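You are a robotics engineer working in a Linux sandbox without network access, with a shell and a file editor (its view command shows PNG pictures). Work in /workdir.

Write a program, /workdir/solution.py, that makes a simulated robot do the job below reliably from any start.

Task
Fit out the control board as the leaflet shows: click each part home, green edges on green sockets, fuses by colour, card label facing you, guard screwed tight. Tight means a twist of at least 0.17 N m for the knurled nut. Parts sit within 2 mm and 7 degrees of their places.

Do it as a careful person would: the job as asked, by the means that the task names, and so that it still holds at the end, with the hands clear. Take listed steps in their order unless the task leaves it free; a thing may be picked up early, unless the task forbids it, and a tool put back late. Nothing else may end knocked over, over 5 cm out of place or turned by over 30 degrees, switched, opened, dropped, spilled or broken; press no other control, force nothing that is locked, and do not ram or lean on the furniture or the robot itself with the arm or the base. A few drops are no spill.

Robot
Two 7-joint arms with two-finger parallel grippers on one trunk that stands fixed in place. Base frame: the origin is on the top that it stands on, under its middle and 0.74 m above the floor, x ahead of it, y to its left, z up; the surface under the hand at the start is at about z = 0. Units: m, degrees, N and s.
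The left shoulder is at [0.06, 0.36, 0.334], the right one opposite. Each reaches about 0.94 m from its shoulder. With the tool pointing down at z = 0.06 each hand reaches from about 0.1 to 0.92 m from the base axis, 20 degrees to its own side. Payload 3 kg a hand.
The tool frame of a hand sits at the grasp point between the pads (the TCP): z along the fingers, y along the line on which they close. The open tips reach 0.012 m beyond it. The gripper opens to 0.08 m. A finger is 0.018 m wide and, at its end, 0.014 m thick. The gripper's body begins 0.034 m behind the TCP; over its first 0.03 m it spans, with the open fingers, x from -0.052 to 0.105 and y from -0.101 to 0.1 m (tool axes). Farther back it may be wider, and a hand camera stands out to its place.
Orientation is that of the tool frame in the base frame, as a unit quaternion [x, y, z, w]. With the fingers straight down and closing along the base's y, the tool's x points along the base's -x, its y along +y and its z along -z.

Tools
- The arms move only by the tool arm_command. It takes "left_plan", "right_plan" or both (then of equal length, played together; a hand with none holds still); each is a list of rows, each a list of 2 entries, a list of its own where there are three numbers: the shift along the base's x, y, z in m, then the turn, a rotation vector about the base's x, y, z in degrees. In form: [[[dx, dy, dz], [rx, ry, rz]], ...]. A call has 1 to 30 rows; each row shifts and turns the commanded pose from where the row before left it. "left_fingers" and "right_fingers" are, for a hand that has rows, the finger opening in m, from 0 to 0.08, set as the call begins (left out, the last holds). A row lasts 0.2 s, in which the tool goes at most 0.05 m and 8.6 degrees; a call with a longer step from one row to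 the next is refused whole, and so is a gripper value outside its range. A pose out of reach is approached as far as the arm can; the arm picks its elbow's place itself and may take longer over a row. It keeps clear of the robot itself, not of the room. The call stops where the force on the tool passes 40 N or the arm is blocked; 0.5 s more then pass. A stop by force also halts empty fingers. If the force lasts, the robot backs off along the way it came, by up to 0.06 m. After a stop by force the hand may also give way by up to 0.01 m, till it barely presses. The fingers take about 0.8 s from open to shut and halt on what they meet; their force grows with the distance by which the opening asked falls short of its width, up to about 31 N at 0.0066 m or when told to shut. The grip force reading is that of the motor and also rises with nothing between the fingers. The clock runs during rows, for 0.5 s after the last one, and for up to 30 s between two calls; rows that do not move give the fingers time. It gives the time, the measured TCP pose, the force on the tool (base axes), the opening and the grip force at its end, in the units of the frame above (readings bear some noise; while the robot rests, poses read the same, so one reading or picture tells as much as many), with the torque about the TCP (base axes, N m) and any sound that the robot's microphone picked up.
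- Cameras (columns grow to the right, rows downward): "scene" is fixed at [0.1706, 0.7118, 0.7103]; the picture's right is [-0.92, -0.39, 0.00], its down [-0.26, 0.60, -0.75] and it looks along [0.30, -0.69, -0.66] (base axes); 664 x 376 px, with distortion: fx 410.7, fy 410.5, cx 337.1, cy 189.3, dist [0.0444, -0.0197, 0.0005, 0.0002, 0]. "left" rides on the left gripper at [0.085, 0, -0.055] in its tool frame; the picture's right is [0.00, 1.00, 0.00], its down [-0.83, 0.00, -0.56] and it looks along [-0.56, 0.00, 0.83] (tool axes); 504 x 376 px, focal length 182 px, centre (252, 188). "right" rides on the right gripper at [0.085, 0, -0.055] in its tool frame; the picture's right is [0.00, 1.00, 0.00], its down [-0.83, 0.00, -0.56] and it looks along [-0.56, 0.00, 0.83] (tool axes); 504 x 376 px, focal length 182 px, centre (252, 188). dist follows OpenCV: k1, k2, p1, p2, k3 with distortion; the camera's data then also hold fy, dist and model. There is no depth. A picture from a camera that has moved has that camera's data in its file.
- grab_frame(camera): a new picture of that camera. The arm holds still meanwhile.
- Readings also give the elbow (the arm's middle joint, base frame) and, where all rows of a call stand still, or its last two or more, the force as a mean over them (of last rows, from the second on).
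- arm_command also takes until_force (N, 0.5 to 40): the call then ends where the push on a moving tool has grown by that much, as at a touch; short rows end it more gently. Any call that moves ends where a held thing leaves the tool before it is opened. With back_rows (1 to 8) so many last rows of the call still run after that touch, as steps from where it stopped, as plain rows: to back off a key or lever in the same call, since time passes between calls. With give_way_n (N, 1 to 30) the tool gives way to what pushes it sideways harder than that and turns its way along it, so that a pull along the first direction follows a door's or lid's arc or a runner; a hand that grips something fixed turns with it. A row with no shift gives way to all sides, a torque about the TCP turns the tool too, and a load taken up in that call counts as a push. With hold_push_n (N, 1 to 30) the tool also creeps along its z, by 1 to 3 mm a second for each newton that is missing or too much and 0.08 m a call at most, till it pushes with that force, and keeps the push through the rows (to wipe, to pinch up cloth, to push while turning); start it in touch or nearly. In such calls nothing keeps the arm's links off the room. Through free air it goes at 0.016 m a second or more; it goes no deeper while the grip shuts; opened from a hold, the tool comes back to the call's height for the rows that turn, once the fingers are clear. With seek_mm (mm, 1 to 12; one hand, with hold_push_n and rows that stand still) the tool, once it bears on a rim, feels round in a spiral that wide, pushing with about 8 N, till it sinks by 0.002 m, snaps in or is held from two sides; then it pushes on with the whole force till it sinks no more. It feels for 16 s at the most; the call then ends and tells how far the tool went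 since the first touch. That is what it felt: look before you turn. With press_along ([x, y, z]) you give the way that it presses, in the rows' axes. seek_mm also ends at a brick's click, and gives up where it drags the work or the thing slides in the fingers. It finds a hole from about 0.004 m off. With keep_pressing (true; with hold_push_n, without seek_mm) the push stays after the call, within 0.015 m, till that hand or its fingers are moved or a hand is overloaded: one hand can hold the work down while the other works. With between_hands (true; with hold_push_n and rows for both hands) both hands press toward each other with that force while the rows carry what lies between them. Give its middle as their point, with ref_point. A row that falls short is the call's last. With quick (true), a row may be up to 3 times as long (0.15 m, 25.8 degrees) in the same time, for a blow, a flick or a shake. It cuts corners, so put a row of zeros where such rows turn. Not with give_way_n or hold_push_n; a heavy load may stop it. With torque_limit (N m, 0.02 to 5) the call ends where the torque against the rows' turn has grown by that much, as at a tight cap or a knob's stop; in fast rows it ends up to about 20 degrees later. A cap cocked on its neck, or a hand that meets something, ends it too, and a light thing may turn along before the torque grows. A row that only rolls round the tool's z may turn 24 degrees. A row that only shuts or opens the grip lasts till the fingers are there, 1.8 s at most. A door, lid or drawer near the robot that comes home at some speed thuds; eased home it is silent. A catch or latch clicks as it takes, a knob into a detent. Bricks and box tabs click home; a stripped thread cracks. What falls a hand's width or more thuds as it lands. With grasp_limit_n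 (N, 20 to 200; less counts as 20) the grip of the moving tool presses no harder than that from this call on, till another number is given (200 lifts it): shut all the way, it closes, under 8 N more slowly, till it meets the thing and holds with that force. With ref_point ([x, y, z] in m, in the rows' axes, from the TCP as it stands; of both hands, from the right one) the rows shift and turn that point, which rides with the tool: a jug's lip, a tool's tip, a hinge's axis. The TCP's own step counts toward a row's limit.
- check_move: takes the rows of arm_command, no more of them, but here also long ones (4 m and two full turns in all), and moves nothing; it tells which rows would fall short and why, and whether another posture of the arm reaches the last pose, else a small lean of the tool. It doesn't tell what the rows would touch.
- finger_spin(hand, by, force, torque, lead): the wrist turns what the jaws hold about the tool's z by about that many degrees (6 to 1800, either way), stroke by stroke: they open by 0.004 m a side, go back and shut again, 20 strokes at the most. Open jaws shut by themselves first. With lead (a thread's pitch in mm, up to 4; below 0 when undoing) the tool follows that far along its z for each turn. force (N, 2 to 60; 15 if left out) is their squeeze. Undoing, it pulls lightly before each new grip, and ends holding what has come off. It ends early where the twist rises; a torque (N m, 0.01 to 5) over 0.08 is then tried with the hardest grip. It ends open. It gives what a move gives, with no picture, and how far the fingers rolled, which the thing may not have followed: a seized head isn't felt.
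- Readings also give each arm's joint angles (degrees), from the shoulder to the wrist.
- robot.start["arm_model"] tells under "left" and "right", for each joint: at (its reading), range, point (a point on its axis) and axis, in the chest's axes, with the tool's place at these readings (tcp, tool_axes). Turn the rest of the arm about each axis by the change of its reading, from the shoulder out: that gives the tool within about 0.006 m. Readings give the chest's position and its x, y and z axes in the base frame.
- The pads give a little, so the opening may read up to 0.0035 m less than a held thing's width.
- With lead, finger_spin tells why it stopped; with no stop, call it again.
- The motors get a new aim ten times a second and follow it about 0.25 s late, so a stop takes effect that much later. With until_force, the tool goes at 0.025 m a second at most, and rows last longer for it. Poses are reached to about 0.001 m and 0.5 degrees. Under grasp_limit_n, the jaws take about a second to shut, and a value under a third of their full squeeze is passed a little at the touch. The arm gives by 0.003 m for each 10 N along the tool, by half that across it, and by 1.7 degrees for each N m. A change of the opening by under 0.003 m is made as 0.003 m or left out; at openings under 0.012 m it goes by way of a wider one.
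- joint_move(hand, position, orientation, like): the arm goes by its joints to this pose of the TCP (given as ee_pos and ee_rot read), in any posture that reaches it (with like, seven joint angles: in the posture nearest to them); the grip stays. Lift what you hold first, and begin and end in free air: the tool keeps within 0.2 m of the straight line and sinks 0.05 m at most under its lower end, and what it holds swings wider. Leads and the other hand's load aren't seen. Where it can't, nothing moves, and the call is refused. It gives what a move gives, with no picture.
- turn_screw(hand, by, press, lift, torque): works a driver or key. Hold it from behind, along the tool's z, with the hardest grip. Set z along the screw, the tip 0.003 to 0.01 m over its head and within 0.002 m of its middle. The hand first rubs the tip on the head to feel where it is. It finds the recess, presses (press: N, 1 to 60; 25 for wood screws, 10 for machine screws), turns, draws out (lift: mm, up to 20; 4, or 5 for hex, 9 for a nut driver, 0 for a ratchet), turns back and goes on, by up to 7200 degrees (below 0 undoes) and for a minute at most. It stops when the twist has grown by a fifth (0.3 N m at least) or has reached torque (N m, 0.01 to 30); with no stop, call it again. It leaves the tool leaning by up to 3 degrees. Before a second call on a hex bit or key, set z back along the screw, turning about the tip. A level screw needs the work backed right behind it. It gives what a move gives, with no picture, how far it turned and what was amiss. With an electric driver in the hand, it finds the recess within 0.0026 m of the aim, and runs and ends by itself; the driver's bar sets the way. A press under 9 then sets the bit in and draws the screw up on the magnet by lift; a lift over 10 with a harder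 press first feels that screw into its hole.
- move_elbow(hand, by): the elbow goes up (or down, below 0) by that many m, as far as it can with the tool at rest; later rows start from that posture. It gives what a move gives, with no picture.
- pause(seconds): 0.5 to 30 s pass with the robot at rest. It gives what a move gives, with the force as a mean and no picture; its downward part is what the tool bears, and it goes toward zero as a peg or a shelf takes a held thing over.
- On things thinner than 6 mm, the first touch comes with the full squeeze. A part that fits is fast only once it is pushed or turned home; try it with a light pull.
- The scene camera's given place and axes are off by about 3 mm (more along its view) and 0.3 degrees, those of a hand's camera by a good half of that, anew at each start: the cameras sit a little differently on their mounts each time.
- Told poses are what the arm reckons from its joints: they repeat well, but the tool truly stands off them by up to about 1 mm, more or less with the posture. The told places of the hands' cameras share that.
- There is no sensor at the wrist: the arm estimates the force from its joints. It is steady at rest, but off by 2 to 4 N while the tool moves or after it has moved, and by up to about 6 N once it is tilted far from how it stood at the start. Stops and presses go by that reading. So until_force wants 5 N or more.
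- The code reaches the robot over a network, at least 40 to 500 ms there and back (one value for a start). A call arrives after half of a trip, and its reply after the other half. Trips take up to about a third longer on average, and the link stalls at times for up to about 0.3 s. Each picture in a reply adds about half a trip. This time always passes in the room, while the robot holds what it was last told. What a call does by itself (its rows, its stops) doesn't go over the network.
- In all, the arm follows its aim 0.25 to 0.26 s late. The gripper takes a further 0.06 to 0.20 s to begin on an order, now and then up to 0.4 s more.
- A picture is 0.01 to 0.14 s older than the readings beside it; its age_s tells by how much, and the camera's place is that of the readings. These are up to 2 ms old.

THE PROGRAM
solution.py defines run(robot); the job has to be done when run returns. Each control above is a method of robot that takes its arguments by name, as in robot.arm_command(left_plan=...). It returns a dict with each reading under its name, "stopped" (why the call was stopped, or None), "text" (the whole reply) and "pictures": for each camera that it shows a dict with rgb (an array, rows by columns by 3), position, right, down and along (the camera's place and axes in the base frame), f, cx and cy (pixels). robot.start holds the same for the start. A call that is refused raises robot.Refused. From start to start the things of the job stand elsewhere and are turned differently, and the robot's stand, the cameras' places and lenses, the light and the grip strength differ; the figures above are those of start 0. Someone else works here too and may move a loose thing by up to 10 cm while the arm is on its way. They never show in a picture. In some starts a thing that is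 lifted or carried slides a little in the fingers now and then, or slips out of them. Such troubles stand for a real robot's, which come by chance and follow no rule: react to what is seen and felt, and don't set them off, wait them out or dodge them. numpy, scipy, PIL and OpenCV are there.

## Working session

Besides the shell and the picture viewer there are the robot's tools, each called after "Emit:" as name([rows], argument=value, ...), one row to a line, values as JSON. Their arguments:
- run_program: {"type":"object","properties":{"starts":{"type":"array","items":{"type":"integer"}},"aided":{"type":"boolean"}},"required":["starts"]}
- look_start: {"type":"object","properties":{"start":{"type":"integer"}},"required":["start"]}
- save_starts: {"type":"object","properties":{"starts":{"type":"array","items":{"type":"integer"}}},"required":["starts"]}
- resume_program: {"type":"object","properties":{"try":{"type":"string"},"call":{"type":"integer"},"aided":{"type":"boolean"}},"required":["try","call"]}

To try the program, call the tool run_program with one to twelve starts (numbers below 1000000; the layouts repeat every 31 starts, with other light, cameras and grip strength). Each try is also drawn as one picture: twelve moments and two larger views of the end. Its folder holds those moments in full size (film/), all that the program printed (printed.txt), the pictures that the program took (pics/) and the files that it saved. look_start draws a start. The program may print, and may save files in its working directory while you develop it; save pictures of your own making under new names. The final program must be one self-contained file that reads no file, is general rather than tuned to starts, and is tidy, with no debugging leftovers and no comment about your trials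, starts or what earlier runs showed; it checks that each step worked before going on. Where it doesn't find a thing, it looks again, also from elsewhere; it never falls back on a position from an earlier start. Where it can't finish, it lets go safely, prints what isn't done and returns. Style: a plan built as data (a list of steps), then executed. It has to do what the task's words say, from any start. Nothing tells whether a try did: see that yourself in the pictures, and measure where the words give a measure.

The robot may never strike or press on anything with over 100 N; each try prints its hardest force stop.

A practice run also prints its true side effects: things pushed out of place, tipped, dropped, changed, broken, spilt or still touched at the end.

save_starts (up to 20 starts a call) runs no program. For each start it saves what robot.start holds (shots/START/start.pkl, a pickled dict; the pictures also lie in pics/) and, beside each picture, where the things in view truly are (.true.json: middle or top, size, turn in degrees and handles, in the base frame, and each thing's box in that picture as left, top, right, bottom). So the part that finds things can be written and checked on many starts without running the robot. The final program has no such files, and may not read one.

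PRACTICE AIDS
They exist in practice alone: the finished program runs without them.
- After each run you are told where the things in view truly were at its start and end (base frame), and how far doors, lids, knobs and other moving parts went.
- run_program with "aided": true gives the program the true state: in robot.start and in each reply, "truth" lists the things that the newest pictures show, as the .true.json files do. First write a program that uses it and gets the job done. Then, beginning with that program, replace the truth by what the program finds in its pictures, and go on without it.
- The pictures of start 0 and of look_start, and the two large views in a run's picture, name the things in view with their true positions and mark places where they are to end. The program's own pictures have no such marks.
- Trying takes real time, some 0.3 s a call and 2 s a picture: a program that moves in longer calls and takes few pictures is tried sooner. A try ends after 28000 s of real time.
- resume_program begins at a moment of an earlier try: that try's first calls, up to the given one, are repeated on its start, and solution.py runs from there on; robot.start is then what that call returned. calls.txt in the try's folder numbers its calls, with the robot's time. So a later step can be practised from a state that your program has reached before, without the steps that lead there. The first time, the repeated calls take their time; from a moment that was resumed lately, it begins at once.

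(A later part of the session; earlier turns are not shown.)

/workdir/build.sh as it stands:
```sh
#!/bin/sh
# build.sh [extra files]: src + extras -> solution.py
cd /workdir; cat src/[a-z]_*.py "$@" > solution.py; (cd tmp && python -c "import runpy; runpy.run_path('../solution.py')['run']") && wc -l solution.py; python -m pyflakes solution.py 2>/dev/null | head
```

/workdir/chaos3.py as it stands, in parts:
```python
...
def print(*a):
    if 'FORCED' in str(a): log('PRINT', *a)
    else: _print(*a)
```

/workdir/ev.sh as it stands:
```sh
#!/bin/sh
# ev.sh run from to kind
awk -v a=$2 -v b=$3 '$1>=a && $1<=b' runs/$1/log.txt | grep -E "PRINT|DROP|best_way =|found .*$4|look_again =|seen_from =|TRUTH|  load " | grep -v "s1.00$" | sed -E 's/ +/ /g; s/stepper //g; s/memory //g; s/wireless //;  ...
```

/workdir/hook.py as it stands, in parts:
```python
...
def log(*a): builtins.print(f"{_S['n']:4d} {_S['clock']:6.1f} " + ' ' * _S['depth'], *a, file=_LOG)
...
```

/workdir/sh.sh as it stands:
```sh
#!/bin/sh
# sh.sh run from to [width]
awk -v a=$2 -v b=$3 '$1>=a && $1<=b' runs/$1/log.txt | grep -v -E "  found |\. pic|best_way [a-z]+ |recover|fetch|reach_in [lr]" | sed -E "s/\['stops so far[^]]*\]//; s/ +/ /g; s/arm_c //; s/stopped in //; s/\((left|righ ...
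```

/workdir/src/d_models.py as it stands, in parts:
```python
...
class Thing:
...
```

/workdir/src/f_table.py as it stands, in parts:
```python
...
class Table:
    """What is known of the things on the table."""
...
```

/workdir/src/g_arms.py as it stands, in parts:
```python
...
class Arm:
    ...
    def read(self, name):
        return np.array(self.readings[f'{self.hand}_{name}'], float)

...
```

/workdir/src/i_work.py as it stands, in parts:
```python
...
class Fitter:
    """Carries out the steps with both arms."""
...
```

Emit:
run_program(starts=[312,313,314,317,318,319,321,325,328,335], aided=true)

```text
start 312: the program ran to its end; ended at 1265 s after 799 calls; force stops 1, the hardest at 40 N; side effects: none; picture: runs/044_start312/film.png
truly, at the start (base frame, m): driver guard middle [0.509, -0.313, 0.005], turned -173.0 degrees; stepper driver middle [0.248, 0.232, 0.008], turned -112.0 degrees; stepper driver middle [0.13, -0.122, 0.008], turned -101.0 degrees; stepper driver middle [0.238, 0.29, 0.008], turned 33.0 degrees; stepper driver middle [0.458, 0.268, 0.008], turned 16.0 degrees; stepper driver middle [0.149, 0.214, 0.008], turned -139.0 degrees; fuse middle [0.368, -0.259, 0.002], turned -117.0 degrees; fuse middle [0.323, -0.207, 0.002], turned 125.0 degrees; wireless module middle [0.427, 0.214, 0.007], turned 22.0 degrees; memory card middle [0.276, -0.321, 0.021], turned -89.0 degrees; knurled nut middle [0.05, -0.167, 0.007], turned -49.0 degrees; knurled nut middle [0.226, -0.175, 0.007], turned 178.0 degrees; leaflet middle [0.639, 0.06, 0.133], turned -99.0 degrees
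truly, at the end (base frame, m): driver guard middle [0.344, -0.01, 0.051], turned -90.0 degrees; stepper driver middle [0.343, -0.038, 0.029], turned -90.0 degrees; stepper driver middle [0.343, 0.018, 0.029], turned -90.0 degrees; stepper driver middle [0.343, -0.01, 0.029], turned -90.0 degrees; stepper driver middle [0.343, -0.066, 0.029], turned -90.0 degrees; stepper driver middle [0.343, 0.046, 0.029], turned -90.0 degrees; fuse middle [0.285, 0.062, 0.026], turned 90.0 degrees; fuse middle [0.285, 0.028, 0.026], turned 90.0 degrees; wireless module middle [0.285, -0.018, 0.023], turned -89.0 degrees; memory card middle [0.285, -0.072, 0.03], turned -90.0 degrees; knurled nut middle [0.343, 0.075, 0.063], turned -70.0 degrees; knurled nut middle [0.343, -0.095, 0.063], turned -81.0 degrees; clamp knob middle [0.32, 0.568, 0.099], turned -90.0 degrees; gear guard middle [0.32, 0.589, 0.088], turned -90.0 degrees; new gear middle [0.32, 0.568, 0.072], turned -82.0 degrees; scrap tray middle [0.33, 0.78, 0.014], turned -90.0 degrees

start 313: the program ran to its end; ended at 1439 s after 794 calls; force stops 0; side effects: none; picture: runs/044_start313/film.png
truly, at the start (base frame, m): driver guard middle [0.361, -0.188, 0.005], turned -92.0 degrees; stepper driver middle [0.153, 0.245, 0.008], turned -171.0 degrees; stepper driver middle [0.326, 0.292, 0.008], turned 125.0 degrees; stepper driver middle [0.262, 0.272, 0.008], turned 98.0 degrees; stepper driver middle [0.217, 0.072, 0.008], turned 180.0 degrees; stepper driver middle [0.443, -0.082, 0.008], turned -120.0 degrees; fuse middle [0.292, -0.213, 0.002], turned 150.0 degrees; fuse middle [0.151, 0.025, 0.002], turned -131.0 degrees; wireless module middle [0.183, 0.157, 0.007],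 turned -81.0 degrees; knurled nut middle [0.458, 0.082, 0.007], turned 129.0 degrees; knurled nut middle [0.236, -0.102, 0.007], turned 94.0 degrees; leaflet middle [0.629, -0.02, 0.133], turned -85.0 degrees; slot rack middle [0.232, -0.213, 0.009], turned -91.0 degrees
truly, at the end (base frame, m): driver guard middle [0.344, 0.04, 0.051], turned -90.0 degrees; stepper driver middle [0.343, 0.096, 0.029], turned -90.0 degrees; stepper driver middle [0.343, 0.012, 0.029], turned -90.0 degrees; stepper driver middle [0.343, 0.04, 0.029], turned -90.0 degrees; stepper driver middle [0.343, -0.016, 0.029], turned -90.0 degrees; stepper driver middle [0.343, 0.068, 0.029], turned -90.0 degrees; fuse middle [0.285, 0.112, 0.026], turned 90.0 degrees; fuse middle [0.285, 0.078, 0.026], turned 90.0 degrees; wireless module middle [0.285, 0.032, 0.024], turned -90.0 degrees; memory card middle [0.285, -0.022, 0.03], turned -90.0 degrees; knurled nut middle [0.343, 0.125, 0.063], turned -52.0 degrees; knurled nut middle [0.343, -0.045, 0.063], turned -172.0 degrees; clamp knob middle [0.32, 0.618, 0.099], turned -90.0 degrees; gear guard middle [0.32, 0.639, 0.088], turned -90.0 degrees; new gear middle [0.32, 0.618, 0.072], turned -82.0 degrees; ring gear middle [0.185, -0.85, 0.008], turned -90.0 degrees

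start 314: the program ran to its end; ended at 1974 s after 959 calls; force stops 1, the hardest at 40 N; side effects: none; picture: runs/044_start314/film.png
truly, at the start (base frame, m): driver guard middle [0.334, -0.113, 0.005], turned -102.0 degrees; stepper driver middle [0.091, 0.207, 0.008], turned -164.0 degrees; stepper driver middle [0.205, 0.29, 0.008], turned -175.0 degrees; stepper driver middle [0.36, 0.291, 0.008], turned -37.0 degrees; stepper driver middle [0.173, 0.237, 0.008], turned 149.0 degrees; fuse middle [0.098, -0.074, 0.007], turned 97.0 degrees; fuse middle [0.223, -0.072, 0.002], turned 7.0 degrees; wireless module middle [0.255, 0.368, 0.007], turned 33.0 degrees; memory card middle [0.077, -0.152, 0.021], turned -101.0 degrees; knurled nut middle [0.071, 0.115, 0.007], turned -1.0 degrees; knurled nut middle [0.37, 0.123, 0.007], turned 177.0 degrees; leaflet middle [0.526, 0.19, 0.133], turned -90.0 degrees
truly, at the end (base frame, m): driver guard middle [0.243, 0.09, 0.051], turned 90.0 degrees; stepper driver middle [0.243, 0.062, 0.029], turned -90.0 degrees; stepper driver middle [0.243, 0.034, 0.029], turned -90.0 degrees; stepper driver middle [0.243, 0.09, 0.029], turned -90.0 degrees; stepper driver middle [0.243, 0.118, 0.029], turned -90.0 degrees; fuse middle [0.185, 0.162, 0.026], turned 90.0 degrees; fuse middle [0.185, 0.128, 0.026], turned 90.0 degrees; wireless module middle [0.185, 0.082, 0.024], turned -92.0 degrees; memory card middle [0.185, 0.028, 0.03], turned -90.0 degrees; knurled nut middle [0.243, 0.175, 0.063], turned 22.0 degrees; knurled nut middle [0.243, 0.005, 0.063], turned 18.0 degrees; cross brace middle [0.25, -0.755, 0.005], turned -82.0 degrees; sun gear middle [0.25, -0.865, 0.034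], turned -80.0 degrees; ring gear middle [0.085, -0.8, 0.008], turned -90.0 degrees; cracked gear middle [0.2, 0.53, 0.012], turned -90.0 degrees
379 blue fuse: the left hand did not get hold of the blue fuse
437 blue fuse: the blue fuse had to be dragged out of a tight spot

start 317: the program ran to its end; ended at 1600 s after 854 calls; force stops 0; side effects: none; picture: runs/044_start317/film.png
truly, at the start (base frame, m): driver guard middle [0.391, -0.214, 0.005], turned 102.0 degrees; stepper driver middle [0.112, 0.073, 0.008], turned -83.0 degrees; stepper driver middle [0.146, 0.133, 0.008], turned -71.0 degrees; stepper driver middle [0.378, 0.17, 0.008], turned 118.0 degrees; stepper driver middle [0.328, 0.347, 0.008], turned -126.0 degrees; stepper driver middle [0.211, 0.454, 0.008], turned 149.0 degrees; fuse middle [0.144, 0.0, 0.002], turned 66.0 degrees; fuse middle [0.314, -0.043, 0.002], turned 163.0 degrees; wireless module middle [0.403, 0.4, 0.007], turned -40.0 degrees; knurled nut middle [0.113, 0.234, 0.007], turned -114.0 degrees; knurled nut middle [0.414, 0.227, 0.007], turned 13.0 degrees; leaflet middle [0.56, 0.101, 0.133], turned -90.0 degrees
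truly, at the end (base frame, m): driver guard middle [0.293, 0.14, 0.051], turned 90.0 degrees; stepper driver middle [0.293, 0.196, 0.029], turned -90.0 degrees; fuse middle [0.235, 0.212, 0.026], turned 90.0 degrees; fuse middle [0.235, 0.178, 0.026], turned 90.0 degrees; wireless module middle [0.235, 0.132, 0.023], turned -90.0 degrees; knurled nut middle [0.293, 0.225, 0.063], turned 102.0 degrees; cross brace middle [0.3, -0.705, 0.005], turned -82.0 degrees; sun gear middle [0.3, -0.815, 0.034], turned -80.0 degrees; ring gear middle [0.135, -0.75, 0.008], turned -90.0 degrees; cracked gear middle [0.25, 0.58, 0.012], turned -90.0 degrees; gearbox base middle [0.2, -0.975, 0.034], turned -90.0 degrees
512 wireless module: the left hand does not get to [0.24 0.13 0.06]

start 318: the program ran to its end; ended at 1349 s after 792 calls; force stops 0; side effects: none; picture: runs/044_start318/film.png
truly, at the start (base frame, m): driver guard middle [0.388, -0.133, 0.005], turned -80.0 degrees; stepper driver middle [0.438, 0.277, 0.008], turned -25.0 degrees; stepper driver middle [0.449, 0.113, 0.008], turned -8.0 degrees; stepper driver middle [0.166, 0.26, 0.008], turned 109.0 degrees; stepper driver middle [0.275, 0.278, 0.008], turned 18.0 degrees; stepper driver middle [0.191, 0.147, 0.008], turned 122.0 degrees; fuse middle [0.205, -0.024, 0.002], turned 133.0 degrees; fuse middle [0.134, 0.014, 0.002], turned 79.0 degrees; wireless module middle [0.197, 0.069, 0.007], turned -150.0 degrees; knurled nut middle [0.125, 0.171, 0.007], turned 123.0 degrees; knurled nut middle [0.482, 0.054, 0.007], turned -55.0 degrees; leaflet middle [0.635, 0.094, 0.133], turned -87.0 degrees; slot rack middle [0.253, -0.195, 0.009], turned -80.0 degrees
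truly, at the end (base frame, m): driver guard middle [0.343, 0.091, 0.051], turned -90.0 degrees; stepper driver middle [0.343, 0.034, 0.029], turned -90.0 degrees; stepper driver middle [0.343, 0.062, 0.029], turned -90.0 degrees; stepper driver middle [0.343, 0.146, 0.029], turned -90.0 degrees; stepper driver middle [0.343, 0.09, 0.029], turned -90.0 degrees; stepper driver middle [0.343, 0.118, 0.029], turned -90.0 degrees; fuse middle [0.285, 0.162, 0.026], turned 90.0 degrees; fuse middle [0.285, 0.128, 0.026], turned 90.0 degrees; wireless module middle [0.285, 0.082, 0.023], turned -90.0 degrees; memory card middle [0.285, 0.028, 0.03], turned -90.0 degrees; knurled nut middle [0.343, 0.175, 0.063], turned -105.0 degrees; knurled nut middle [0.343, 0.005, 0.063], turned 153.0 degrees; ring gear middle [0.185, -0.8, 0.008], turned -90.0 degrees; cross brace middle [0.35, -0.755, 0.005], turned -82.0 degrees; sun gear middle [0.35, -0.865, 0.034], turned -80.0 degrees; gearbox base middle [0.25, -1.025, 0.034], turned -90.0 degrees

start 319: the program ran to its end; ended at 1336 s after 777 calls; force stops 0; side effects: none; picture: runs/044_start319/film.png
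truly, at the start (base frame, m): driver guard middle [0.369, -0.15, 0.005], turned -79.0 degrees; stepper driver middle [0.46, 0.122, 0.008], turned -18.0 degrees; stepper driver middle [0.187, 0.165, 0.008], turned -146.0 degrees; stepper driver middle [0.451, 0.016, 0.008], turned 105.0 degrees; stepper driver middle [0.319, 0.408, 0.008], turned 125.0 degrees; stepper driver middle [0.175, 0.239, 0.008], turned -86.0 degrees; fuse middle [0.17, -0.14, 0.002], turned -17.0 degrees; fuse middle [0.181, 0.064, 0.002], turned -2.0 degrees; wireless module middle [0.489, 0.304, 0.007], turned 180.0 degrees; knurled nut middle [0.194, -0.002, 0.007], turned 59.0 degrees; leaflet middle [0.626, 0.091, 0.133], turned -87.0 degrees; slot rack middle [0.232, -0.138, 0.009], turned -99.0 degrees
truly, at the end (base frame, m): driver guard middle [0.344, 0.09, 0.051], turned -90.0 degrees; wireless module middle [0.285, 0.082, 0.024], turned -90.0 degrees; knurled nut middle [0.343, 0.005, 0.063], turned 160.0 degrees; knurled nut middle [0.343, 0.175, 0.063], turned 41.0 degrees; new gear middle [0.32, 0.668, 0.072], turned -82.0 degrees; ring gear middle [0.185, -0.8, 0.008], turned -90.0 degrees; cross brace middle [0.35, -0.755, 0.005], turned -82.0 degrees; sun gear middle [0.35, -0.865, 0.034], turned -80.0 degrees; gearbox base middle [0.25, -1.025, 0.034], turned -90.0 degrees

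start 321: the program ran to its end; ended at 1275 s after 797 calls; force stops 0; side effects: none; picture: runs/044_start321/film.png
truly, at the start (base frame, m): driver guard middle [0.365, -0.231, 0.005], turned 89.0 degrees; stepper driver middle [0.309, 0.345, 0.008], turned -85.0 degrees; stepper driver middle [0.394, 0.033, 0.008], turned 122.0 degrees; stepper driver middle [0.399, 0.188, 0.008], turned 86.0 degrees; stepper driver middle [0.291, 0.218, 0.008], turned 103.0 degrees; stepper driver middle [0.079, 0.038, 0.008], turned -26.0 degrees; fuse middle [0.356, -0.095, 0.002], turned -45.0 degrees; fuse middle [0.227, -0.156, 0.002], turned -76.0 degrees; wireless module middle [0.243, 0.358, 0.007], turned 63.0 degrees; knurled nut middle [0.141, 0.129, 0.007], turned 100.0 degrees; knurled nut middle [0.369, -0.044, 0.007], turned 151.0 degrees; leaflet middle [0.573, 0.027, 0.133], turned -83.0 degrees
truly, at the end (base frame, m): driver guard middle [0.292, 0.04, 0.051], turned 90.0 degrees; stepper driver middle [0.293, 0.012, 0.029], turned -90.0 degrees; stepper driver middle [0.293, -0.016, 0.029], turned -90.0 degrees; stepper driver middle [0.293, 0.096, 0.029], turned -90.0 degrees; stepper driver middle [0.293, 0.04, 0.029], turned -90.0 degrees; stepper driver middle [0.293, 0.068, 0.029], turned -90.0 degrees; fuse middle [0.235, 0.112, 0.026], turned 90.0 degrees; fuse middle [0.235, 0.078, 0.026], turned 90.0 degrees; wireless module middle [0.235, 0.032, 0.024], turned -90.0 degrees; memory card middle [0.235, -0.022, 0.03], turned -90.0 degrees; knurled nut middle [0.293, 0.125, 0.063], turned -36.0 degrees; knurled nut middle [0.293, -0.045, 0.063], turned -66.0 degrees; clamp knob middle [0.27, 0.618, 0.099], turned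 -90.0 degrees; gear guard middle [0.27, 0.639, 0.088], turned -90.0 degrees; new gear middle [0.27, 0.618, 0.072], turned -82.0 degrees; cross brace middle [0.3, -0.805, 0.005], turned -82.0 degrees

start 325: the program ran to its end; ended at 1634 s after 960 calls; force stops 0; side effects: none; picture: runs/044_start325/film.png
truly, at the start (base frame, m): driver guard middle [0.397, -0.236, 0.005], turned -81.0 degrees; stepper driver middle [0.302, 0.305, 0.008], turned -29.0 degrees; stepper driver middle [0.215, 0.166, 0.008], turned 113.0 degrees; stepper driver middle [0.448, 0.021, 0.008], turned -138.0 degrees; fuse middle [0.178, -0.175, 0.002], turned -27.0 degrees; wireless module middle [0.369, 0.131, 0.007], turned 116.0 degrees; memory card middle [0.226, -0.258, 0.021], turned -99.0 degrees; knurled nut middle [0.305, -0.292, 0.007], turned -106.0 degrees; knurled nut middle [0.57, -0.177, 0.007], turned 38.0 degrees; leaflet middle [0.629, 0.081, 0.133], turned -88.0 degrees; slot rack middle [0.234, -0.209, 0.009], turned -99.0 degrees
truly, at the end (base frame, m): driver guard middle [0.343, -0.009, 0.051], turned -90.0 degrees; stepper driver middle [0.343, 0.018, 0.029], turned -90.0 degrees; stepper driver middle [0.343, 0.046, 0.029], turned -90.0 degrees; stepper driver middle [0.343, -0.038, 0.029], turned -90.0 degrees; stepper driver middle [0.343, -0.01, 0.029], turned -90.0 degrees; fuse middle [0.285, 0.063, 0.026], turned 90.0 degrees; fuse middle [0.285, 0.028, 0.026], turned 90.0 degrees; wireless module middle [0.285, -0.018, 0.023], turned -90.0 degrees; memory card middle [0.285, -0.072, 0.03], turned -90.0 degrees; knurled nut middle [0.343, -0.095, 0.063], turned -117.0 degrees; knurled nut middle [0.343, 0.075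, 0.063], turned -62.0 degrees; clamp knob middle [0.32, 0.568, 0.099], turned -90.0 degrees; gear guard middle [0.32, 0.589, 0.088], turned -90.0 degrees; new gear middle [0.32, 0.568, 0.072], turned -82.0 degrees; scrap tray middle [0.33, 0.78, 0.014], turned -90.0 degrees; cross brace middle [0.35, -0.855, 0.005], turned -82.0 degrees
42 driver E1: the stepper driver slipped out of the right hand
145 driver E0: the right hand did not get hold of the stepper driver
803 left nut: the knurled nut slipped out of the right hand

start 328: the program ran to its end; ended at 1597 s after 865 calls; force stops 0; side effects: none; picture: runs/044_start328/film.png
truly, at the start (base frame, m): driver guard middle [0.348, -0.316, 0.005], turned 10.0 degrees; stepper driver middle [0.44, 0.042, 0.008], turned -77.0 degrees; stepper driver middle [0.331, 0.199, 0.008], turned -13.0 degrees; stepper driver middle [0.502, 0.241, 0.008], turned 147.0 degrees; stepper driver middle [0.42, -0.168, 0.008], turned 11.0 degrees; fuse middle [0.217, -0.275, 0.002], turned 118.0 degrees; fuse middle [0.362, -0.198, 0.002], turned -100.0 degrees; wireless module middle [0.443, 0.141, 0.007], turned 117.0 degrees; knurled nut middle [0.318, -0.386, 0.007], turned 45.0 degrees; leaflet middle [0.608, -0.047, 0.133], turned -95.0 degrees
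truly, at the end (base frame, m): driver guard middle [0.343, -0.01, 0.051], turned -90.0 degrees; stepper driver middle [0.343, 0.046, 0.029], turned -90.0 degrees; stepper driver middle [0.343, 0.018, 0.029], turned -90.0 degrees; stepper driver middle [0.343, -0.01, 0.029], turned -90.0 degrees; stepper driver middle [0.343, -0.038, 0.029], turned -90.0 degrees; stepper driver middle [0.343, -0.066, 0.029], turned -90.0 degrees; fuse middle [0.285, 0.062, 0.026], turned 90.0 degrees; fuse middle [0.285, 0.028, 0.026], turned 90.0 degrees; wireless module middle [0.285, -0.018, 0.024], turned -90.0 degrees; memory card middle [0.285, -0.072, 0.03], turned -90.0 degrees; knurled nut middle [0.343, -0.095, 0.063], turned -44.0 degrees; knurled nut middle [0.343, 0.075, 0.063], turned 140.0 degrees; cross brace middle [0.35, -0.855, 0.005], turned -82.0 degrees; ring gear middle [0.185, -0.9, 0.008], turned -90.0 degrees; sun gear middle [0.35, -0.965, 0.034], turned -80.0 degrees; cracked gear middle [0.3, 0.43, 0.012], turned -90.0 degrees
86 driver E0: the stepper driver is no longer where it was

start 335: the program ran to its end; ended at 2124 s after 1098 calls; force stops 0; side effects: none; picture: runs/044_start335/film.png
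truly, at the start (base frame, m): driver guard middle [0.384, -0.322, 0.005], turned -68.0 degrees; stepper driver middle [0.539, 0.209, 0.008], turned -35.0 degrees; stepper driver middle [0.406, 0.203, 0.008], turned 169.0 degrees; stepper driver middle [0.459, -0.01, 0.008], turned 126.0 degrees; fuse middle [0.257, -0.149, 0.002], turned -24.0 degrees; fuse middle [0.215, -0.067, 0.002], turned -6.0 degrees; wireless module middle [0.352, 0.154, 0.007], turned 9.0 degrees; memory card middle [0.101, -0.223, 0.021], turned -112.0 degrees; knurled nut middle [0.184, -0.017, 0.007], turned -172.0 degrees; knurled nut middle [0.417, 0.053, 0.007], turned 178.0 degrees; leaflet middle [0.643, -0.043, 0.133], turned -85.0 degrees
truly, at the end (base frame, m): driver guard middle [0.344, -0.01, 0.051], turned -90.0 degrees; stepper driver middle [0.343, 0.046, 0.029], turned -90.0 degrees; stepper driver middle [0.343, -0.066, 0.029], turned -90.0 degrees; stepper driver middle [0.343, -0.038, 0.029], turned -90.0 degrees; stepper driver middle [0.343, 0.018, 0.029], turned -90.0 degrees; stepper driver middle [0.343, -0.01, 0.029], turned -90.0 degrees; fuse middle [0.285, 0.062, 0.026], turned 90.0 degrees; fuse middle [0.285, 0.028, 0.026], turned 90.0 degrees; wireless module middle [0.285, -0.018, 0.024], turned -89.0 degrees; memory card middle [0.285, -0.072, 0.03], turned -90.0 degrees; knurled nut middle [0.343, -0.095, 0.063], turned 79.0 degrees; knurled nut middle [0.343, 0.075, 0.063], turned -128.0 degrees; cross brace middle [0.35, -0.855, 0.005], turned -82.0 degrees; ring gear middle [0.185, -0.9, 0.008], turned -90.0 degrees; sun gear middle [0.35, -0.965, 0.034], turned -80.0 degrees
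165 driver Z: the stepper driver slipped out of the left hand
268 driver Z: the stepper driver slipped out of the left hand
429 driver Y: the stepper driver slipped out of the right hand
545 driver X: the stepper driver slipped out of the right hand
```

```bash
cd /workdir; ./sh.sh 044_start317 492 530 230 | grep -v -E "go_to|travel" | head -40; echo; ./sh.sh 044_start325 132 146 200 | grep -v -E "go_to|travel|joint"; echo; ./sh.sh 044_start314 362 380 200 | grep -v -E "go_to|travel|joint"; grep -h "40 N\|passed" runs/044*/log.txt | cut -c1-300 | head -5
```

```text
492 REFUSED joint_move it found no way there; nothing moved
494 . l 4 -> [235.0 133.0 100.8]y-90 l0,-0 F [2.9, -0.5, 0.0] op 0.0309 25.1 
495 REFUSED joint_move it found no way there; nothing moved
496 . check ['left hand would fall short: row 4 (row 4: joint 4 at its end (1 is at the shoulder); short by 0.01 m and 0.0 degrees; another posture of the arm reaches the last pose)']
497 REFUSED joint_move it found no way there; nothing moved
499 . l 1 -> [234.7 133.9 100.6]y-90 l0,-0 F [1.8, -0.6, -0.8] op 0.0309 24.9 
500 . l joint 0 -> [280.1 96.3 180.7]y-98 l37,21 F [0.8, -1.0, -0.7] op 0.0309 24.5 
501 . l joint 0 -> [386.6 254.6 177.0]y-48 l29,41 F [-1.0, -0.6, -0.5] op 0.0309 25.0 
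502 . l joint 0 -> [439.5 420.6 287.3]y0 l-0,34 F [0.2, -0.8, -1.1] op 0.0309 24.7 
503 . l joint 0 -> [378.2 402.9 109.5]y-29 l22,40 F [1.3, 0.1, 2.1] op 0.0309 25.2 
504 . l joint 0 -> [409.5 278.0 145.1]y-54 l9,2 F [0.4, -0.2, 0.2] op 0.0309 24.7 
505 REFUSED joint_move it found no way there; nothing moved
507 . l 6 -> [235.0 133.3 99.8]y-90 l0,-0 F [2.9, -1.9, -0.6] op 0.0309 24.9 
508 REFUSED joint_move it found no way there; nothing moved
509 . check ['left hand would fall short: row 4 (row 4: joint 4 at its end (1 is at the shoulder); short by 0.01 m and 0.0 degrees; another posture of the arm reaches the last pose)']
510 REFUSED joint_move it found no way there; nothing moved
512 . l 1 -> [234.7 133.0 100.9]y-90 l0,-0 F [0.8, -2.0, -0.6] op 0.0309 25.3 
512 PRINT wireless module: the left hand does not get to [0.24 0.13 0.06]
512 get_rid left
512 put_down left [360.0 0.0 0.0]y170 l0,0
513 . l joint 0 -> [205.4 103.7 105.1]y-51 l19,24 F [1.6, 0.5, -0.7] op 0.0309 24.4 
514 . l joint 0 -> [210.3 38.3 102.4]y-63 l6,0 F [-0.1, 1.1, -1.6] op 0.0309 25.0 
515 . l joint 0 -> [360.3 -0.2 94.7]y-10 l0,0 F [-1.0, -1.1, -0.8] op 0.0309 25.5 
517 . l 4 -> [359.6 0.4 42.7]y-10 l-0,-0 F [0.3, -1.1, 2.1] op 0.0309 25.4 
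518 . l 15 force=6 -> [359.4 0.2 19.2]y-9 l-0,-0 F [0.6, -0.5, 0.8] op 0.0309 24.8 row 14 : TOUCH
519 . l 1 fingers=0.0436 -> [359.5 0.2 19.3]y-9 l-0,-0 F [0.5, -0.5, 0.7] op 0.0439 0.2 
520 . l 3 -> [360.2 -0.3 58.0]y-10 l0,0 F [1.4, 0.1, -0.7] op 0.0439 0.1 
521 . l 1 fingers=0.0 -> [360.1 -0.4 57.7]y-10 l0,0 F [1.2, 0.1, -0.6] op 0.0 18.8 
522 . l 1 fingers=0.0436 -> [360.1 -0.4 57.7]y-10 l0,0 F [1.3, 0.0, -0.5] op 0.0433 0.0 
523 . l 2 -> [360.3 0.7 77.9]y-10 l-0,0 F [-0.1, 0.3, -0.6] op 0.0433 0.0 
524 . l joint 0 -> [359.7 1.3 118.0]y-10 l-0,0 F [2.0, -0.3, -2.1] op 0.0433 0.0 
525 . l joint 0 -> [480.8 393.0 264.9]y29 l5,1 F [-0.7, -0.4, 0.4] op 0.0433 0.0 
526 . l joint 0 -> [250.9 620.8 377.4]y63 l-3,-4 F [2.1, -0.1, 0.1] op 0.0433 0.1 
527 . l joint 0 -> [239.7 709.5 330.0]y60 l0,-0 F [0.5, -0.3, 0.1] op 0.0433 0.0 
527 best_way = Way(68 right wireless module[360.0 0.0 6.3]h-10 up[0. 0. 1.] s1.00 w31.6 meet None aside None sp12 drag None)
527 take right wireless module[360.0 0.0 6.3]h-10 up[0. 0. 1.] s1.00 .
528 . r 1 fingers=0.0436 -> [240.4 -709.2 329.9]y-60 l-0,0 F [-0.2, 0.3, -1.5] op 0.043 0.0 
529 . r joint 0 -> [479.9 -459.2 401.9]y21 l-6,-1 F [-0.3, 0.0, -1.6] op 0.043 0.1 
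530 . r joint 0 -> [423.1 -72.4 462.4]y105 l-5,-9 F [-1.3, 0.1, -0.4] op 0.043 0.1 

132 . r 2 -> [343.2 -64.4 42.4]y90 l1,-0 F [-0.5, -1.8, 17.8] op 0.0122 30.3 ['heard: snap']
133 . r 1 -> [343.2 -64.3 42.3]y90 l1,-0 F [1.4, -1.6, 6.6] op 0.0122 30.1 
133 press = True
133 leave right driver E1
134 . r 1 fingers=0.0205 -> [343.1 -64.3 42.2]y90 l1,-0 F [-1.1, 0.2, -0.2] op 0.0202 0.0 
135 . r 4 -> [342.3 -64.3 90.5]y90 l1,0 F [0.0, 0.9, 0.1] op 0.0202 0.0 
135 carry_out = True
135 carry_out driver E0 .
135 best_way = Way(162 right driver[297.4 -147.6 10.1]h141 up[ 0. 0.97 -0.26] s0.74 w15.2 meet [375.2 -253.8 113.2]y75 l87,96 aside None sp12 drag None)
135 take right driver[297.4 -147.6 10.1]h141 up[ 0. 0.97 -0.26] s0.74 .
136 . r 1 fingers=0.0272 -> [342.3 -64.1 90.6]y90 l1,0 F [0.2, 0.3, 0.3] op 0.0274 0.0 
139 look_again right driver[297.4 -147.6 10.1]h141 up[ 0. 0.97 -0.26] s0.74
140 look_again = driver[295.9 -147.5 9.9]h141 up[ 0. 0.97 -0.26] s0.78
140 TRUTH driver [0.296, -0.149, 0.01] 141.0 107 err [-0.1 1.5 -0.1]
141 . r 3 -> [293.4 -150.6 43.5]y51 l-8,6 F [2.2, 0.4, 1.8] op 0.0274 0.1 
142 . r 13 force=6 -> [290.6 -154.2 19.0]y51 l-8,6 F [-0.4, -0.8, 2.0] op 0.0274 0.1 
142 reach_in = True
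143 . r 1 fingers=0.0 -> [290.6 -154.2 19.0]y51 l-8,6 F [-1.4, 0.3, 0.1] op 0.0 22.7 
144 . r 1 fingers=0.0272 -> [290.5 -154.2 19.0]y51 l-8,6 F [-1.3, 0.3, 0.2] op 0.027 0.1 
145 . r 3 -> [297.6 -145.9 77.7]y51 l-8,6 F [-0.6, -1.0, -0.7] op 0.027 0.0 
145 PRINT driver E0: the right hand did not get hold of the driver

362 . r 2 -> [243.3 145.5 43.9]y90 l1,-0 F [0.0, -7.1, 21.2] op 0.012 42.5 ['heard: snap']
363 . r 2 -> [243.4 145.5 44.0]y90 l1,-0 F [-0.6, -7.5, 11.1] op 0.012 42.1 
363 press = True
363 leave right driver X
364 . r 1 fingers=0.0205 -> [243.4 145.5 43.9]y90 l1,-0 F [-0.8, -0.4, 0.8] op 0.02 0.1 
365 . r 4 -> [242.7 146.3 90.3]y90 l1,-0 F [-1.8, 0.8, -2.2] op 0.02 0.1 
365 carry_out = True
365 carry_out blue fuse .
365 best_way = Way(1289 left blue fuse[100.8 -73.2 8.3]h97 up[-0.05 0.99 0.1 ] s0.61 w21.4 meet None aside [398.7 -90.4 1.8]y-170 l-95,-12 sp12 drag None)
368 take left blue fuse[100.8 -73.2 8.3]h97 up[-0.05 0.99 0.1 ] s0.61 .
373 look_again left blue fuse[100.8 -73.2 8.3]h97 up[-0.05 0.99 0.1 ] s0.61
374 look_again = blue fuse[98.8 -74.4 8.2]h98 up[-0.05 0.99 0.1 ] s0.65
374 TRUTH fuse [0.098, -0.074, 0.007] 97.0 87 err [0.8 -0.4 1.2]
375 . l 3 -> [125.5 -76.3 38.0]y-7 l5,45 F [1.0, 2.6, -0.5] op 0.0328 0.0 
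376 . l 12 force=6 -> [108.0 -74.2 22.4]y-7 l5,45 F [3.5, 2.0, -1.4] op 0.0328 0.3 row 12 : TOUCH
376 reach_in = True
377 . l 1 fingers=0.0 -> [107.9 -74.2 22.3]y-7 l5,45 F [2.5, 1.7, -1.6] op 0.0 32.8 
378 . l 1 fingers=0.0334 -> [107.9 -74.2 22.3]y-7 l5,45 F [2.5, 1.8, -1.5] op 0.0328 0.0 
379 . l 3 -> [149.7 -78.8 63.7]y-7 l5,44 F [0.3, 2.7, -1.7] op 0.0328 0.1 
379 PRINT blue fuse: the left hand did not get hold of the blue fuse
 546  850.6      . l arm_c 8 force=6 -> [343.9 -94.9 79.5]y0 l0,2 F [-0.8, 2.2, 0.2] T 0.0 op 0.024 26.7 q 48 24 9 129 -4 29 60 stopped in row 4 (left hand): the force on the tool passed its limit at 40 N (the readings are from after the stop) 
 874 1813.1      . r arm_c 8 force=6 -> [243.3 175.2 78.5]y-91 l1,0 F [0.4, -0.6, -1.0] T -0.15 op 0.024 42.4 q 43 30 26 123 -24 31 -182 stopped in row 4 (right hand): the force on the tool passed its limit at 40 N (the readings are from after the stop) 
```

```bash
cd /workdir; cat > tmp/w5.py <<'E'
import glob,re,collections
H=collections.Counter(); takes=collections.defaultdict(lambda:[0,0,0])
for f in sorted(glob.glob('/workdir/runs/0[34]*/log.txt')):
    L=open(f).read().split('\n'); run=f.split('/')[-2]; step=''; way=None
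    for i,l in enumerate(L):
        m=re.search(r'carry_out (.*) \.$',l); step=m.group(1) if m else step
        m=re.search(r'passed its limit at (\d+) N',l)
        if m:
            H[step.split()[-1],int(m.group(1))//10*10]+=1
            if int(m.group(1))>49: print(run,step,re.sub(' +',' ',l)[:110],m.group(1))
        m=re.search(r'best_way = Way\((\d+) \w+ (.*?)\[.*up\[(.*?)\].* w([\d.]+) meet (\S+).* aside (\S+)',l)
        if m: way=(m.group(2).split()[-1],'aside' if m.group(6)!='None' else m.group(4),tuple(abs(round(float(x))) for x in m.group(3).split()[:2])+(round(float(m.group(3).split()[2])),))
        if 'take = True' in l and way: takes[way][0]+=1; last=i
        if 'did not get hold' in l and way and 'reach_in' in ''.join(L[i-8:i]): takes[way][1]+=1
        if 'slipped out' in l and way and i-last<4: takes[way][2]+=1
print(sorted(H.items()))
for k,v in sorted(takes.items()): print(k,v)
E
python tmp/w5.py
```

```text
030_start124 blue fuse  304 468.0 . r arm_c 2 -> [285.3 162.8 41.6]y90 l1,-0 F [-1.1, 0.9, 2.5] T -0.01 op 0.0042 24.4 q 59 32 7 122  60
030_start130 blue fuse  419 650.6 . r arm_c 2 -> [285.0 261.9 41.5]y90 l1,-0 F [1.7, 2.1, 1.4] T -0.04 op 0.0042 29.2 q 63 43 7 101 - 50
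030_start146 yellow fuse  448 751.7 . r arm_c 2 -> [285.0 227.6 42.2]y90 l2,-0 F [1.0, 0.2, 0.7] T 0.32 op 0.004 38.4 q 61 39 7 110 -8  52
031_start167 yellow fuse  430 687.6 . r arm_c 2 -> [285.8 128.1 41.9]y90 l1,-0 F [0.8, 1.1, 2.4] T -0.09 op 0.004 32.9 q 57 29 7 129 -8 57
031_start174 blue fuse  406 706.5 . r arm_c 2 -> [284.9 261.0 42.5]y90 l1,-0 F [1.0, 0.0, 2.4] T 0.02 op 0.0038 42.1 q 62 43 9 101 -1 56
031_start185 yellow fuse  823 1735.3 . r arm_c 2 -> [284.9 126.8 42.1]y90 l2,-0 F [-2.2, -1.1, 0.8] T -0.02 op 0.0041 26.8 q 56 29 8 13 51
032_start163 right nut  280 402.6 . r arm_c 4 limit=0.24 -> [343.1 4.0 68.1]y-142 l-0,0 F [-0.7, 0.2, 1.3] T -0.14 op 0.0362 0.1 q 18 60
032_start163 right nut  400 531.0 . r arm_c 4 limit=0.36 -> [343.1 4.0 68.1]y-166 l0,0 F [1.6, -1.0, 3.1] T -0.1 op 0.0369 0.0 q 11 2 64
032_start163 right nut  455 593.0 . r arm_c 4 limit=0.44 -> [343.1 4.0 68.2]y-163 l-0,0 F [1.6, -0.1, 0.4] T -0.14 op 0.0364 0.0 q 6  62
032_start163 right nut  460 597.6 . r arm_c 4 limit=0.44 -> [342.3 4.3 67.8]y-144 l0,1 F [1.9, 0.7, 2.8] T -0.02 op 0.0364 0.1 q 2 25 50
033_start163 right nut  198 328.9 . r arm_c 10 -> [340.1 4.0 68.9]y-55 l-1,-0 F [0.4, 0.4, -0.2] T -0.06 op 0.0371 0.0 q -16 39 61 13 66
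034_start190 blue fuse  407 773.2 . r arm_c 2 -> [184.8 162.7 41.8]y90 l2,-0 F [0.6, 1.6, 0.1] T 0.35 op 0.004 26.5 q 66 29 9 129 -12 65
034_start190 yellow fuse  458 849.6 . r arm_c 2 -> [184.9 128.0 42.0]y90 l3,-0 F [0.6, 0.6, 1.5] T 0.37 op 0.004 27.4 q 63 26 10 136 -1 53
034_start206 blue fuse  363 679.3 . r arm_c 2 -> [285.3 61.2 41.8]y90 l1,0 F [-1.0, 0.8, 2.4] T 0.01 op 0.004 33.2 q 50 23 9 140 -12  64
034_start214 yellow fuse  475 807.7 . r arm_c 2 -> [284.6 179.5 41.0]y90 l1,-0 F [-0.2, -1.5, 2.8] T 0.15 op 0.0042 25.6 q 61 34 6 119  62
035_start221 blue fuse  461 872.9 . r arm_c 2 -> [184.9 164.4 41.2]y90 l0,-0 F [0.7, 0.0, -2.3] T -0.08 op 0.004 36.9 q 65 30 10 128  67
035_start221 yellow fuse  513 969.1 . r arm_c 2 -> [185.0 129.0 41.5]y90 l1,-0 F [0.4, -1.5, -0.6] T 0.03 op 0.004 37.0 q 63 26 11 135  60
035_start228 yellow fuse  481 881.0 . r arm_c 2 -> [234.7 77.7 41.7]y90 l3,-0 F [-0.4, -0.4, -1.5] T 0.03 op 0.0038 44.9 q 54 23 11 143 66
039_start255 yellow fuse  584 1122.3 . r arm_c 2 -> [234.0 179.0 42.2]y90 l1,-0 F [0.9, -0.8, -0.8] T 0.01 op 0.0042 24.8 q 64 32 8 123 62
039_start260 driver E1  239 542.6 . r arm_c 13 force=6 -> [344.9 35.2 62.2]y110 l3,1 F [0.4, -0.6, -0.2] T 0.15 op 0.0123 25.8 q 37 2 78
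039_start260 driver E1  291 618.8 . r arm_c 2 -> [343.5 32.0 61.2]y90 l0,0 F [0.1, -1.5, -1.5] T 0.06 op 0.0123 26.4 q 41 21 11 140 - 53
039_start260 driver E1  405 816.8 . r arm_c 13 force=6 -> [345.3 36.2 62.6]y110 l0,-0 F [1.4, -2.8, 0.5] T 0.17 op 0.0123 26.3 q 40 2 54
039_start262 yellow fuse  546 961.7 . r arm_c 2 -> [285.7 178.0 41.9]y90 l2,-0 F [0.2, 0.9, 0.8] T -0.09 op 0.0041 33.9 q 57 34 9 120 - 55
039_start270 yellow fuse  716 1297.7 . r arm_c 2 -> [285.0 227.4 42.2]y90 l2,-0 F [-0.2, 0.4, 1.0] T 0.08 op 0.004 35.1 q 61 39 8 110 - 65
040_start262 yellow fuse  248 426.2 . r arm_c 2 -> [285.7 178.9 41.5]y90 l1,-0 F [0.0, 0.9, 1.3] T 0.08 op 0.0041 33.9 q 57 34 9 119 -1 67
040_start263 yellow fuse  151 325.9 . l joint 0 -> [327.8 83.6 70.9]y-84 l12,10 F [4.3, 7.7, 5.8] T 0.06 op 0.0308 2.3 q 5 16 38 147 -1 150
040_start266 yellow fuse  210 376.1 . r arm_c 2 -> [284.8 28.7 42.0]y90 l2,-0 F [2.7, 1.7, -1.0] T -0.04 op 0.0038 41.6 q 42 21 13 146  67
041_start279 blue fuse  329 504.6 . r arm_c 2 -> [284.6 162.4 41.2]y90 l1,-0 F [-0.9, -1.9, 0.7] T 0.13 op 0.0038 38.7 q 57 32 9 122  54
041_start280 yellow fuse  480 860.1 . r arm_c 2 -> [285.4 177.6 42.2]y90 l1,-0 F [-0.7, 1.3, 0.5] T 0.05 op 0.004 30.7 q 59 34 8 120 -1 56
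041_start284 yellow fuse  591 998.8 . r arm_c 2 -> [285.5 27.6 42.0]y90 l2,-0 F [0.2, 0.0, -1.2] T 0.0 op 0.004 24.4 q 46 21 11 146 -14 54
041_start299 yellow fuse  785 1362.3 . r arm_c 2 -> [284.7 27.4 41.6]y90 l2,-0 F [-4.1, -1.7, 2.4] T 0.17 op 0.0041 25.9 q 46 21 11 146 54
041_start309 blue fuse  530 955.8 . l arm_c 1 fingers=0.0 -> [103.7 -115.3 26.5]y169 l-0,0 F [-2.6, 0.3, 4.0] T -0.06 op 0.0046 27.2  64
042_start289 blue fuse  495 1010.8 . r arm_c 2 -> [285.6 162.4 42.1]y90 l1,-0 F [0.6, 2.1, 1.7] T 0.05 op 0.0042 25.8 q 59 32 7 122 - 51
042_start293 yellow fuse  483 1022.0 . r arm_c 2 -> [285.1 178.8 41.1]y90 l1,-0 F [-0.5, -1.2, 2.1] T 0.07 op 0.004 33.8 q 60 34 7 119  63
[(('E1', 40), 4), (('E1', 50), 2), (('E1', 70), 1), (('X', 40), 2), (('Y', 40), 1), (('Z', 40), 1), (('card', 40), 4), (('fuse', 40), 17), (('fuse', 50), 12), (('fuse', 60), 13), (('fuse', 150), 1), (('module', 40), 2), (('nut', 40), 21), (('nut', 50), 1), (('nut', 60), 4)]
('card', '2.1', (0, 0, 1)) [33, 0, 0]
('card', '24.0', (0, 1, 0)) [6, 2, 0]
('card', 'aside', (0, 0, 1)) [57, 1, 0]
('card', 'aside', (0, 1, -1)) [1, 0, 0]
('card', 'aside', (0, 1, 0)) [11, 0, 0]
('card', 'aside', (1, 1, 0)) [1, 0, 0]
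('driver', '12.5', (0, 0, 1)) [3, 0, 0]
('driver', '15.2', (0, 1, 0)) [5, 1, 0]
('driver', '20.4', (1, 0, 0)) [142, 3, 2]
('driver', 'aside', (0, 0, -1)) [1, 0, 0]
('driver', 'aside', (0, 0, 1)) [5, 1, 0]
('driver', 'aside', (0, 1, 0)) [19, 1, 1]
('driver', 'aside', (1, 0, 0)) [472, 4, 3]
('driver', 'aside', (1, 1, 0)) [1, 0, 0]
('fuse', '17.5', (0, 0, -1)) [1, 0, 0]
('fuse', '17.5', (0, 1, 0)) [84, 5, 1]
('fuse', '4.6', (0, 0, 1)) [10, 0, 7]
('fuse', 'aside', (0, 0, -1)) [1, 0, 0]
('fuse', 'aside', (0, 0, 1)) [1, 0, 0]
('fuse', 'aside', (0, 1, 0)) [204, 23, 3]
('guard', '37.6', (0, 0, 1)) [27, 0, 1]
('guard', 'aside', (0, 0, 1)) [49, 0, 0]
('module', '25.6', (0, 0, -1)) [3, 0, 1]
('module', '31.6', (0, 0, 1)) [35, 0, 1]
('module', 'aside', (0, 0, -1)) [2, 0, 0]
('module', 'aside', (0, 0, 1)) [96, 0, 0]
('nut', '24.6', (0, 0, -1)) [3, 0, 0]
('nut', '24.6', (0, 0, 1)) [56, 0, 2]
('nut', 'aside', (0, 0, -1)) [2, 0, 0]
('nut', 'aside', (0, 0, 1)) [123, 1, 3]
```

```bash
cd /workdir; cat > resume.py <<'E'

# ================= resuming at a later step (development only)
_FIRST = 8
_run2 = run
def run(robot):
    global PLAN
    if robot.start['clock'] > 50:
        before, PLAN = PLAN[:_FIRST], PLAN[_FIRST:_FIRST + 1]
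        if '_carry' in globals(): Fitter.carry_out = _carry
        plan = Table.plan
        def plan2(self, views):
            if self.board and not self.seated: self.seated = [Thing(s.kind, self.board.pose @ s.seat) for s in before]
            return plan(self, views)
        Table.plan = plan2
    _run2(robot)
E
./build.sh hook.py chaos3.py resume.py
```

```text
2432 solution.py
```

Emit:
resume_program(try="043_start318", call=553, aided=true)

```text
start 318: the program ran to its end; ended at 1139 s after 105 calls; force stops 2, the hardest at 40 N; side effects: none; picture: runs/045_start318/film.png
truly, at the start (base frame, m): driver guard middle [0.388, -0.133, 0.005], turned -80.0 degrees; stepper driver middle [0.438, 0.277, 0.008], turned -25.0 degrees; stepper driver middle [0.449, 0.113, 0.008], turned -8.0 degrees; stepper driver middle [0.166, 0.26, 0.008], turned 109.0 degrees; stepper driver middle [0.275, 0.278, 0.008], turned 18.0 degrees; stepper driver middle [0.191, 0.147, 0.008], turned 122.0 degrees; fuse middle [0.205, -0.024, 0.002], turned 133.0 degrees; fuse middle [0.134, 0.014, 0.002], turned 79.0 degrees; wireless module middle [0.197, 0.069, 0.007], turned -150.0 degrees; knurled nut middle [0.125, 0.171, 0.007], turned 123.0 degrees; knurled nut middle [0.482, 0.054, 0.007], turned -55.0 degrees; leaflet middle [0.635, 0.094, 0.133], turned -87.0 degrees; slot rack middle [0.253, -0.195, 0.009], turned -80.0 degrees
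truly, at the end (base frame, m): driver guard middle [0.388, -0.133, 0.005], turned -80.0 degrees; stepper driver middle [0.343, 0.034, 0.029], turned -90.0 degrees; stepper driver middle [0.343, 0.062, 0.029], turned -90.0 degrees; stepper driver middle [0.343, 0.146, 0.029], turned -90.0 degrees; stepper driver middle [0.343, 0.09, 0.029], turned -90.0 degrees; stepper driver middle [0.343, 0.118, 0.029], turned -90.0 degrees; fuse middle [0.285, 0.162, 0.026], turned 90.0 degrees; fuse middle [0.285, 0.128, 0.026], turned 90.0 degrees; wireless module middle [0.285, 0.082, 0.023], turned -90.0 degrees; memory card middle [0.285, 0.028, 0.03], turned -90.0 degrees; knurled nut middle [0.125, 0.171, 0.007], turned 123.0 degrees; knurled nut middle [0.482, 0.054, 0.007], turned -55.0 degrees; ring gear middle [0.185, -0.8, 0.008], turned -90.0 degrees; cross brace middle [0.35, -0.755, 0.005], turned -82.0 degrees; sun gear middle [0.35, -0.865, 0.034], turned -80.0 degrees; gearbox base middle [0.25, -1.025, 0.034], turned -90.0 degrees
```

```bash
cd /workdir; ./ev.sh 045_start318 0 200 card 200; ./build.sh hook.py chaos3.py
```

```text
29 found card[224.4 -55.0 12.0]h-139 up[1. 0. 0.] s0.86
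29 best_way = Way(131 left card[224.4 -55.0 12.0]h-139 up[1. 0. 0.] s0.86 w2.1 meet [440.0 262.1 107.9]y90 l-135,0 aside None sp12 drag None)
37 look_again = card[225.0 -55.2 12.0]h-140 up[1. 0. 0.] s0.86
37 TRUTH card [0.225, -0.056, 0.012] -140.0 90 err [0.0 0.8 0.0]
58 seen_from = card[440.9 282.4 86.9]h90 up[ 0.71 -0.19 0.68] s0.58
58 TRUTH card [0.44, 0.283, 0.086] 90.0 47 err [0.9 -0.6 0.9]
58 seen_from = card[442.1 281.7 87.5]h-90 up[-0.71 0.19 0.68] s0.38
58 TRUTH card [0.44, 0.283, 0.086] 90.0 47 err [2.1 -1.3 1.5]
58 seen_from = card[441.2 281.6 87.7]h-90 up[-0.71 -0.19 -0.68] s0.37
58 TRUTH card [0.44, 0.283, 0.086] 90.0 47 err [1.2 -1.4 1.7]
58 seen_from = card[442.1 281.7 87.5]h90 up[ 0.71 0.19 -0.68] s0.38
58 TRUTH card [0.44, 0.283, 0.086] 90.0 47 err [2.1 -1.3 1.5]
61 load [0.2 0.2 -0.1] sw0.7 s0.32
61 TRUTH card [0.44, 0.251, 0.118] 90.0 45 err [0.4 -0.1 1.3]
67 seen_from = card[440.8 251.1 119.7]h90 up[ 0.72 -0. 0.7 ] s0.67
67 TRUTH card [0.44, 0.251, 0.118] 90.0 45 err [0.8 0.1 1.7]
82 load [0.1 -0.0 0.1] sw-0.0 s0.46
82 TRUTH card [0.284, 0.03, 0.064] -90.0 1 err [0.5 -1.2 1.3]
2417 solution.py
```

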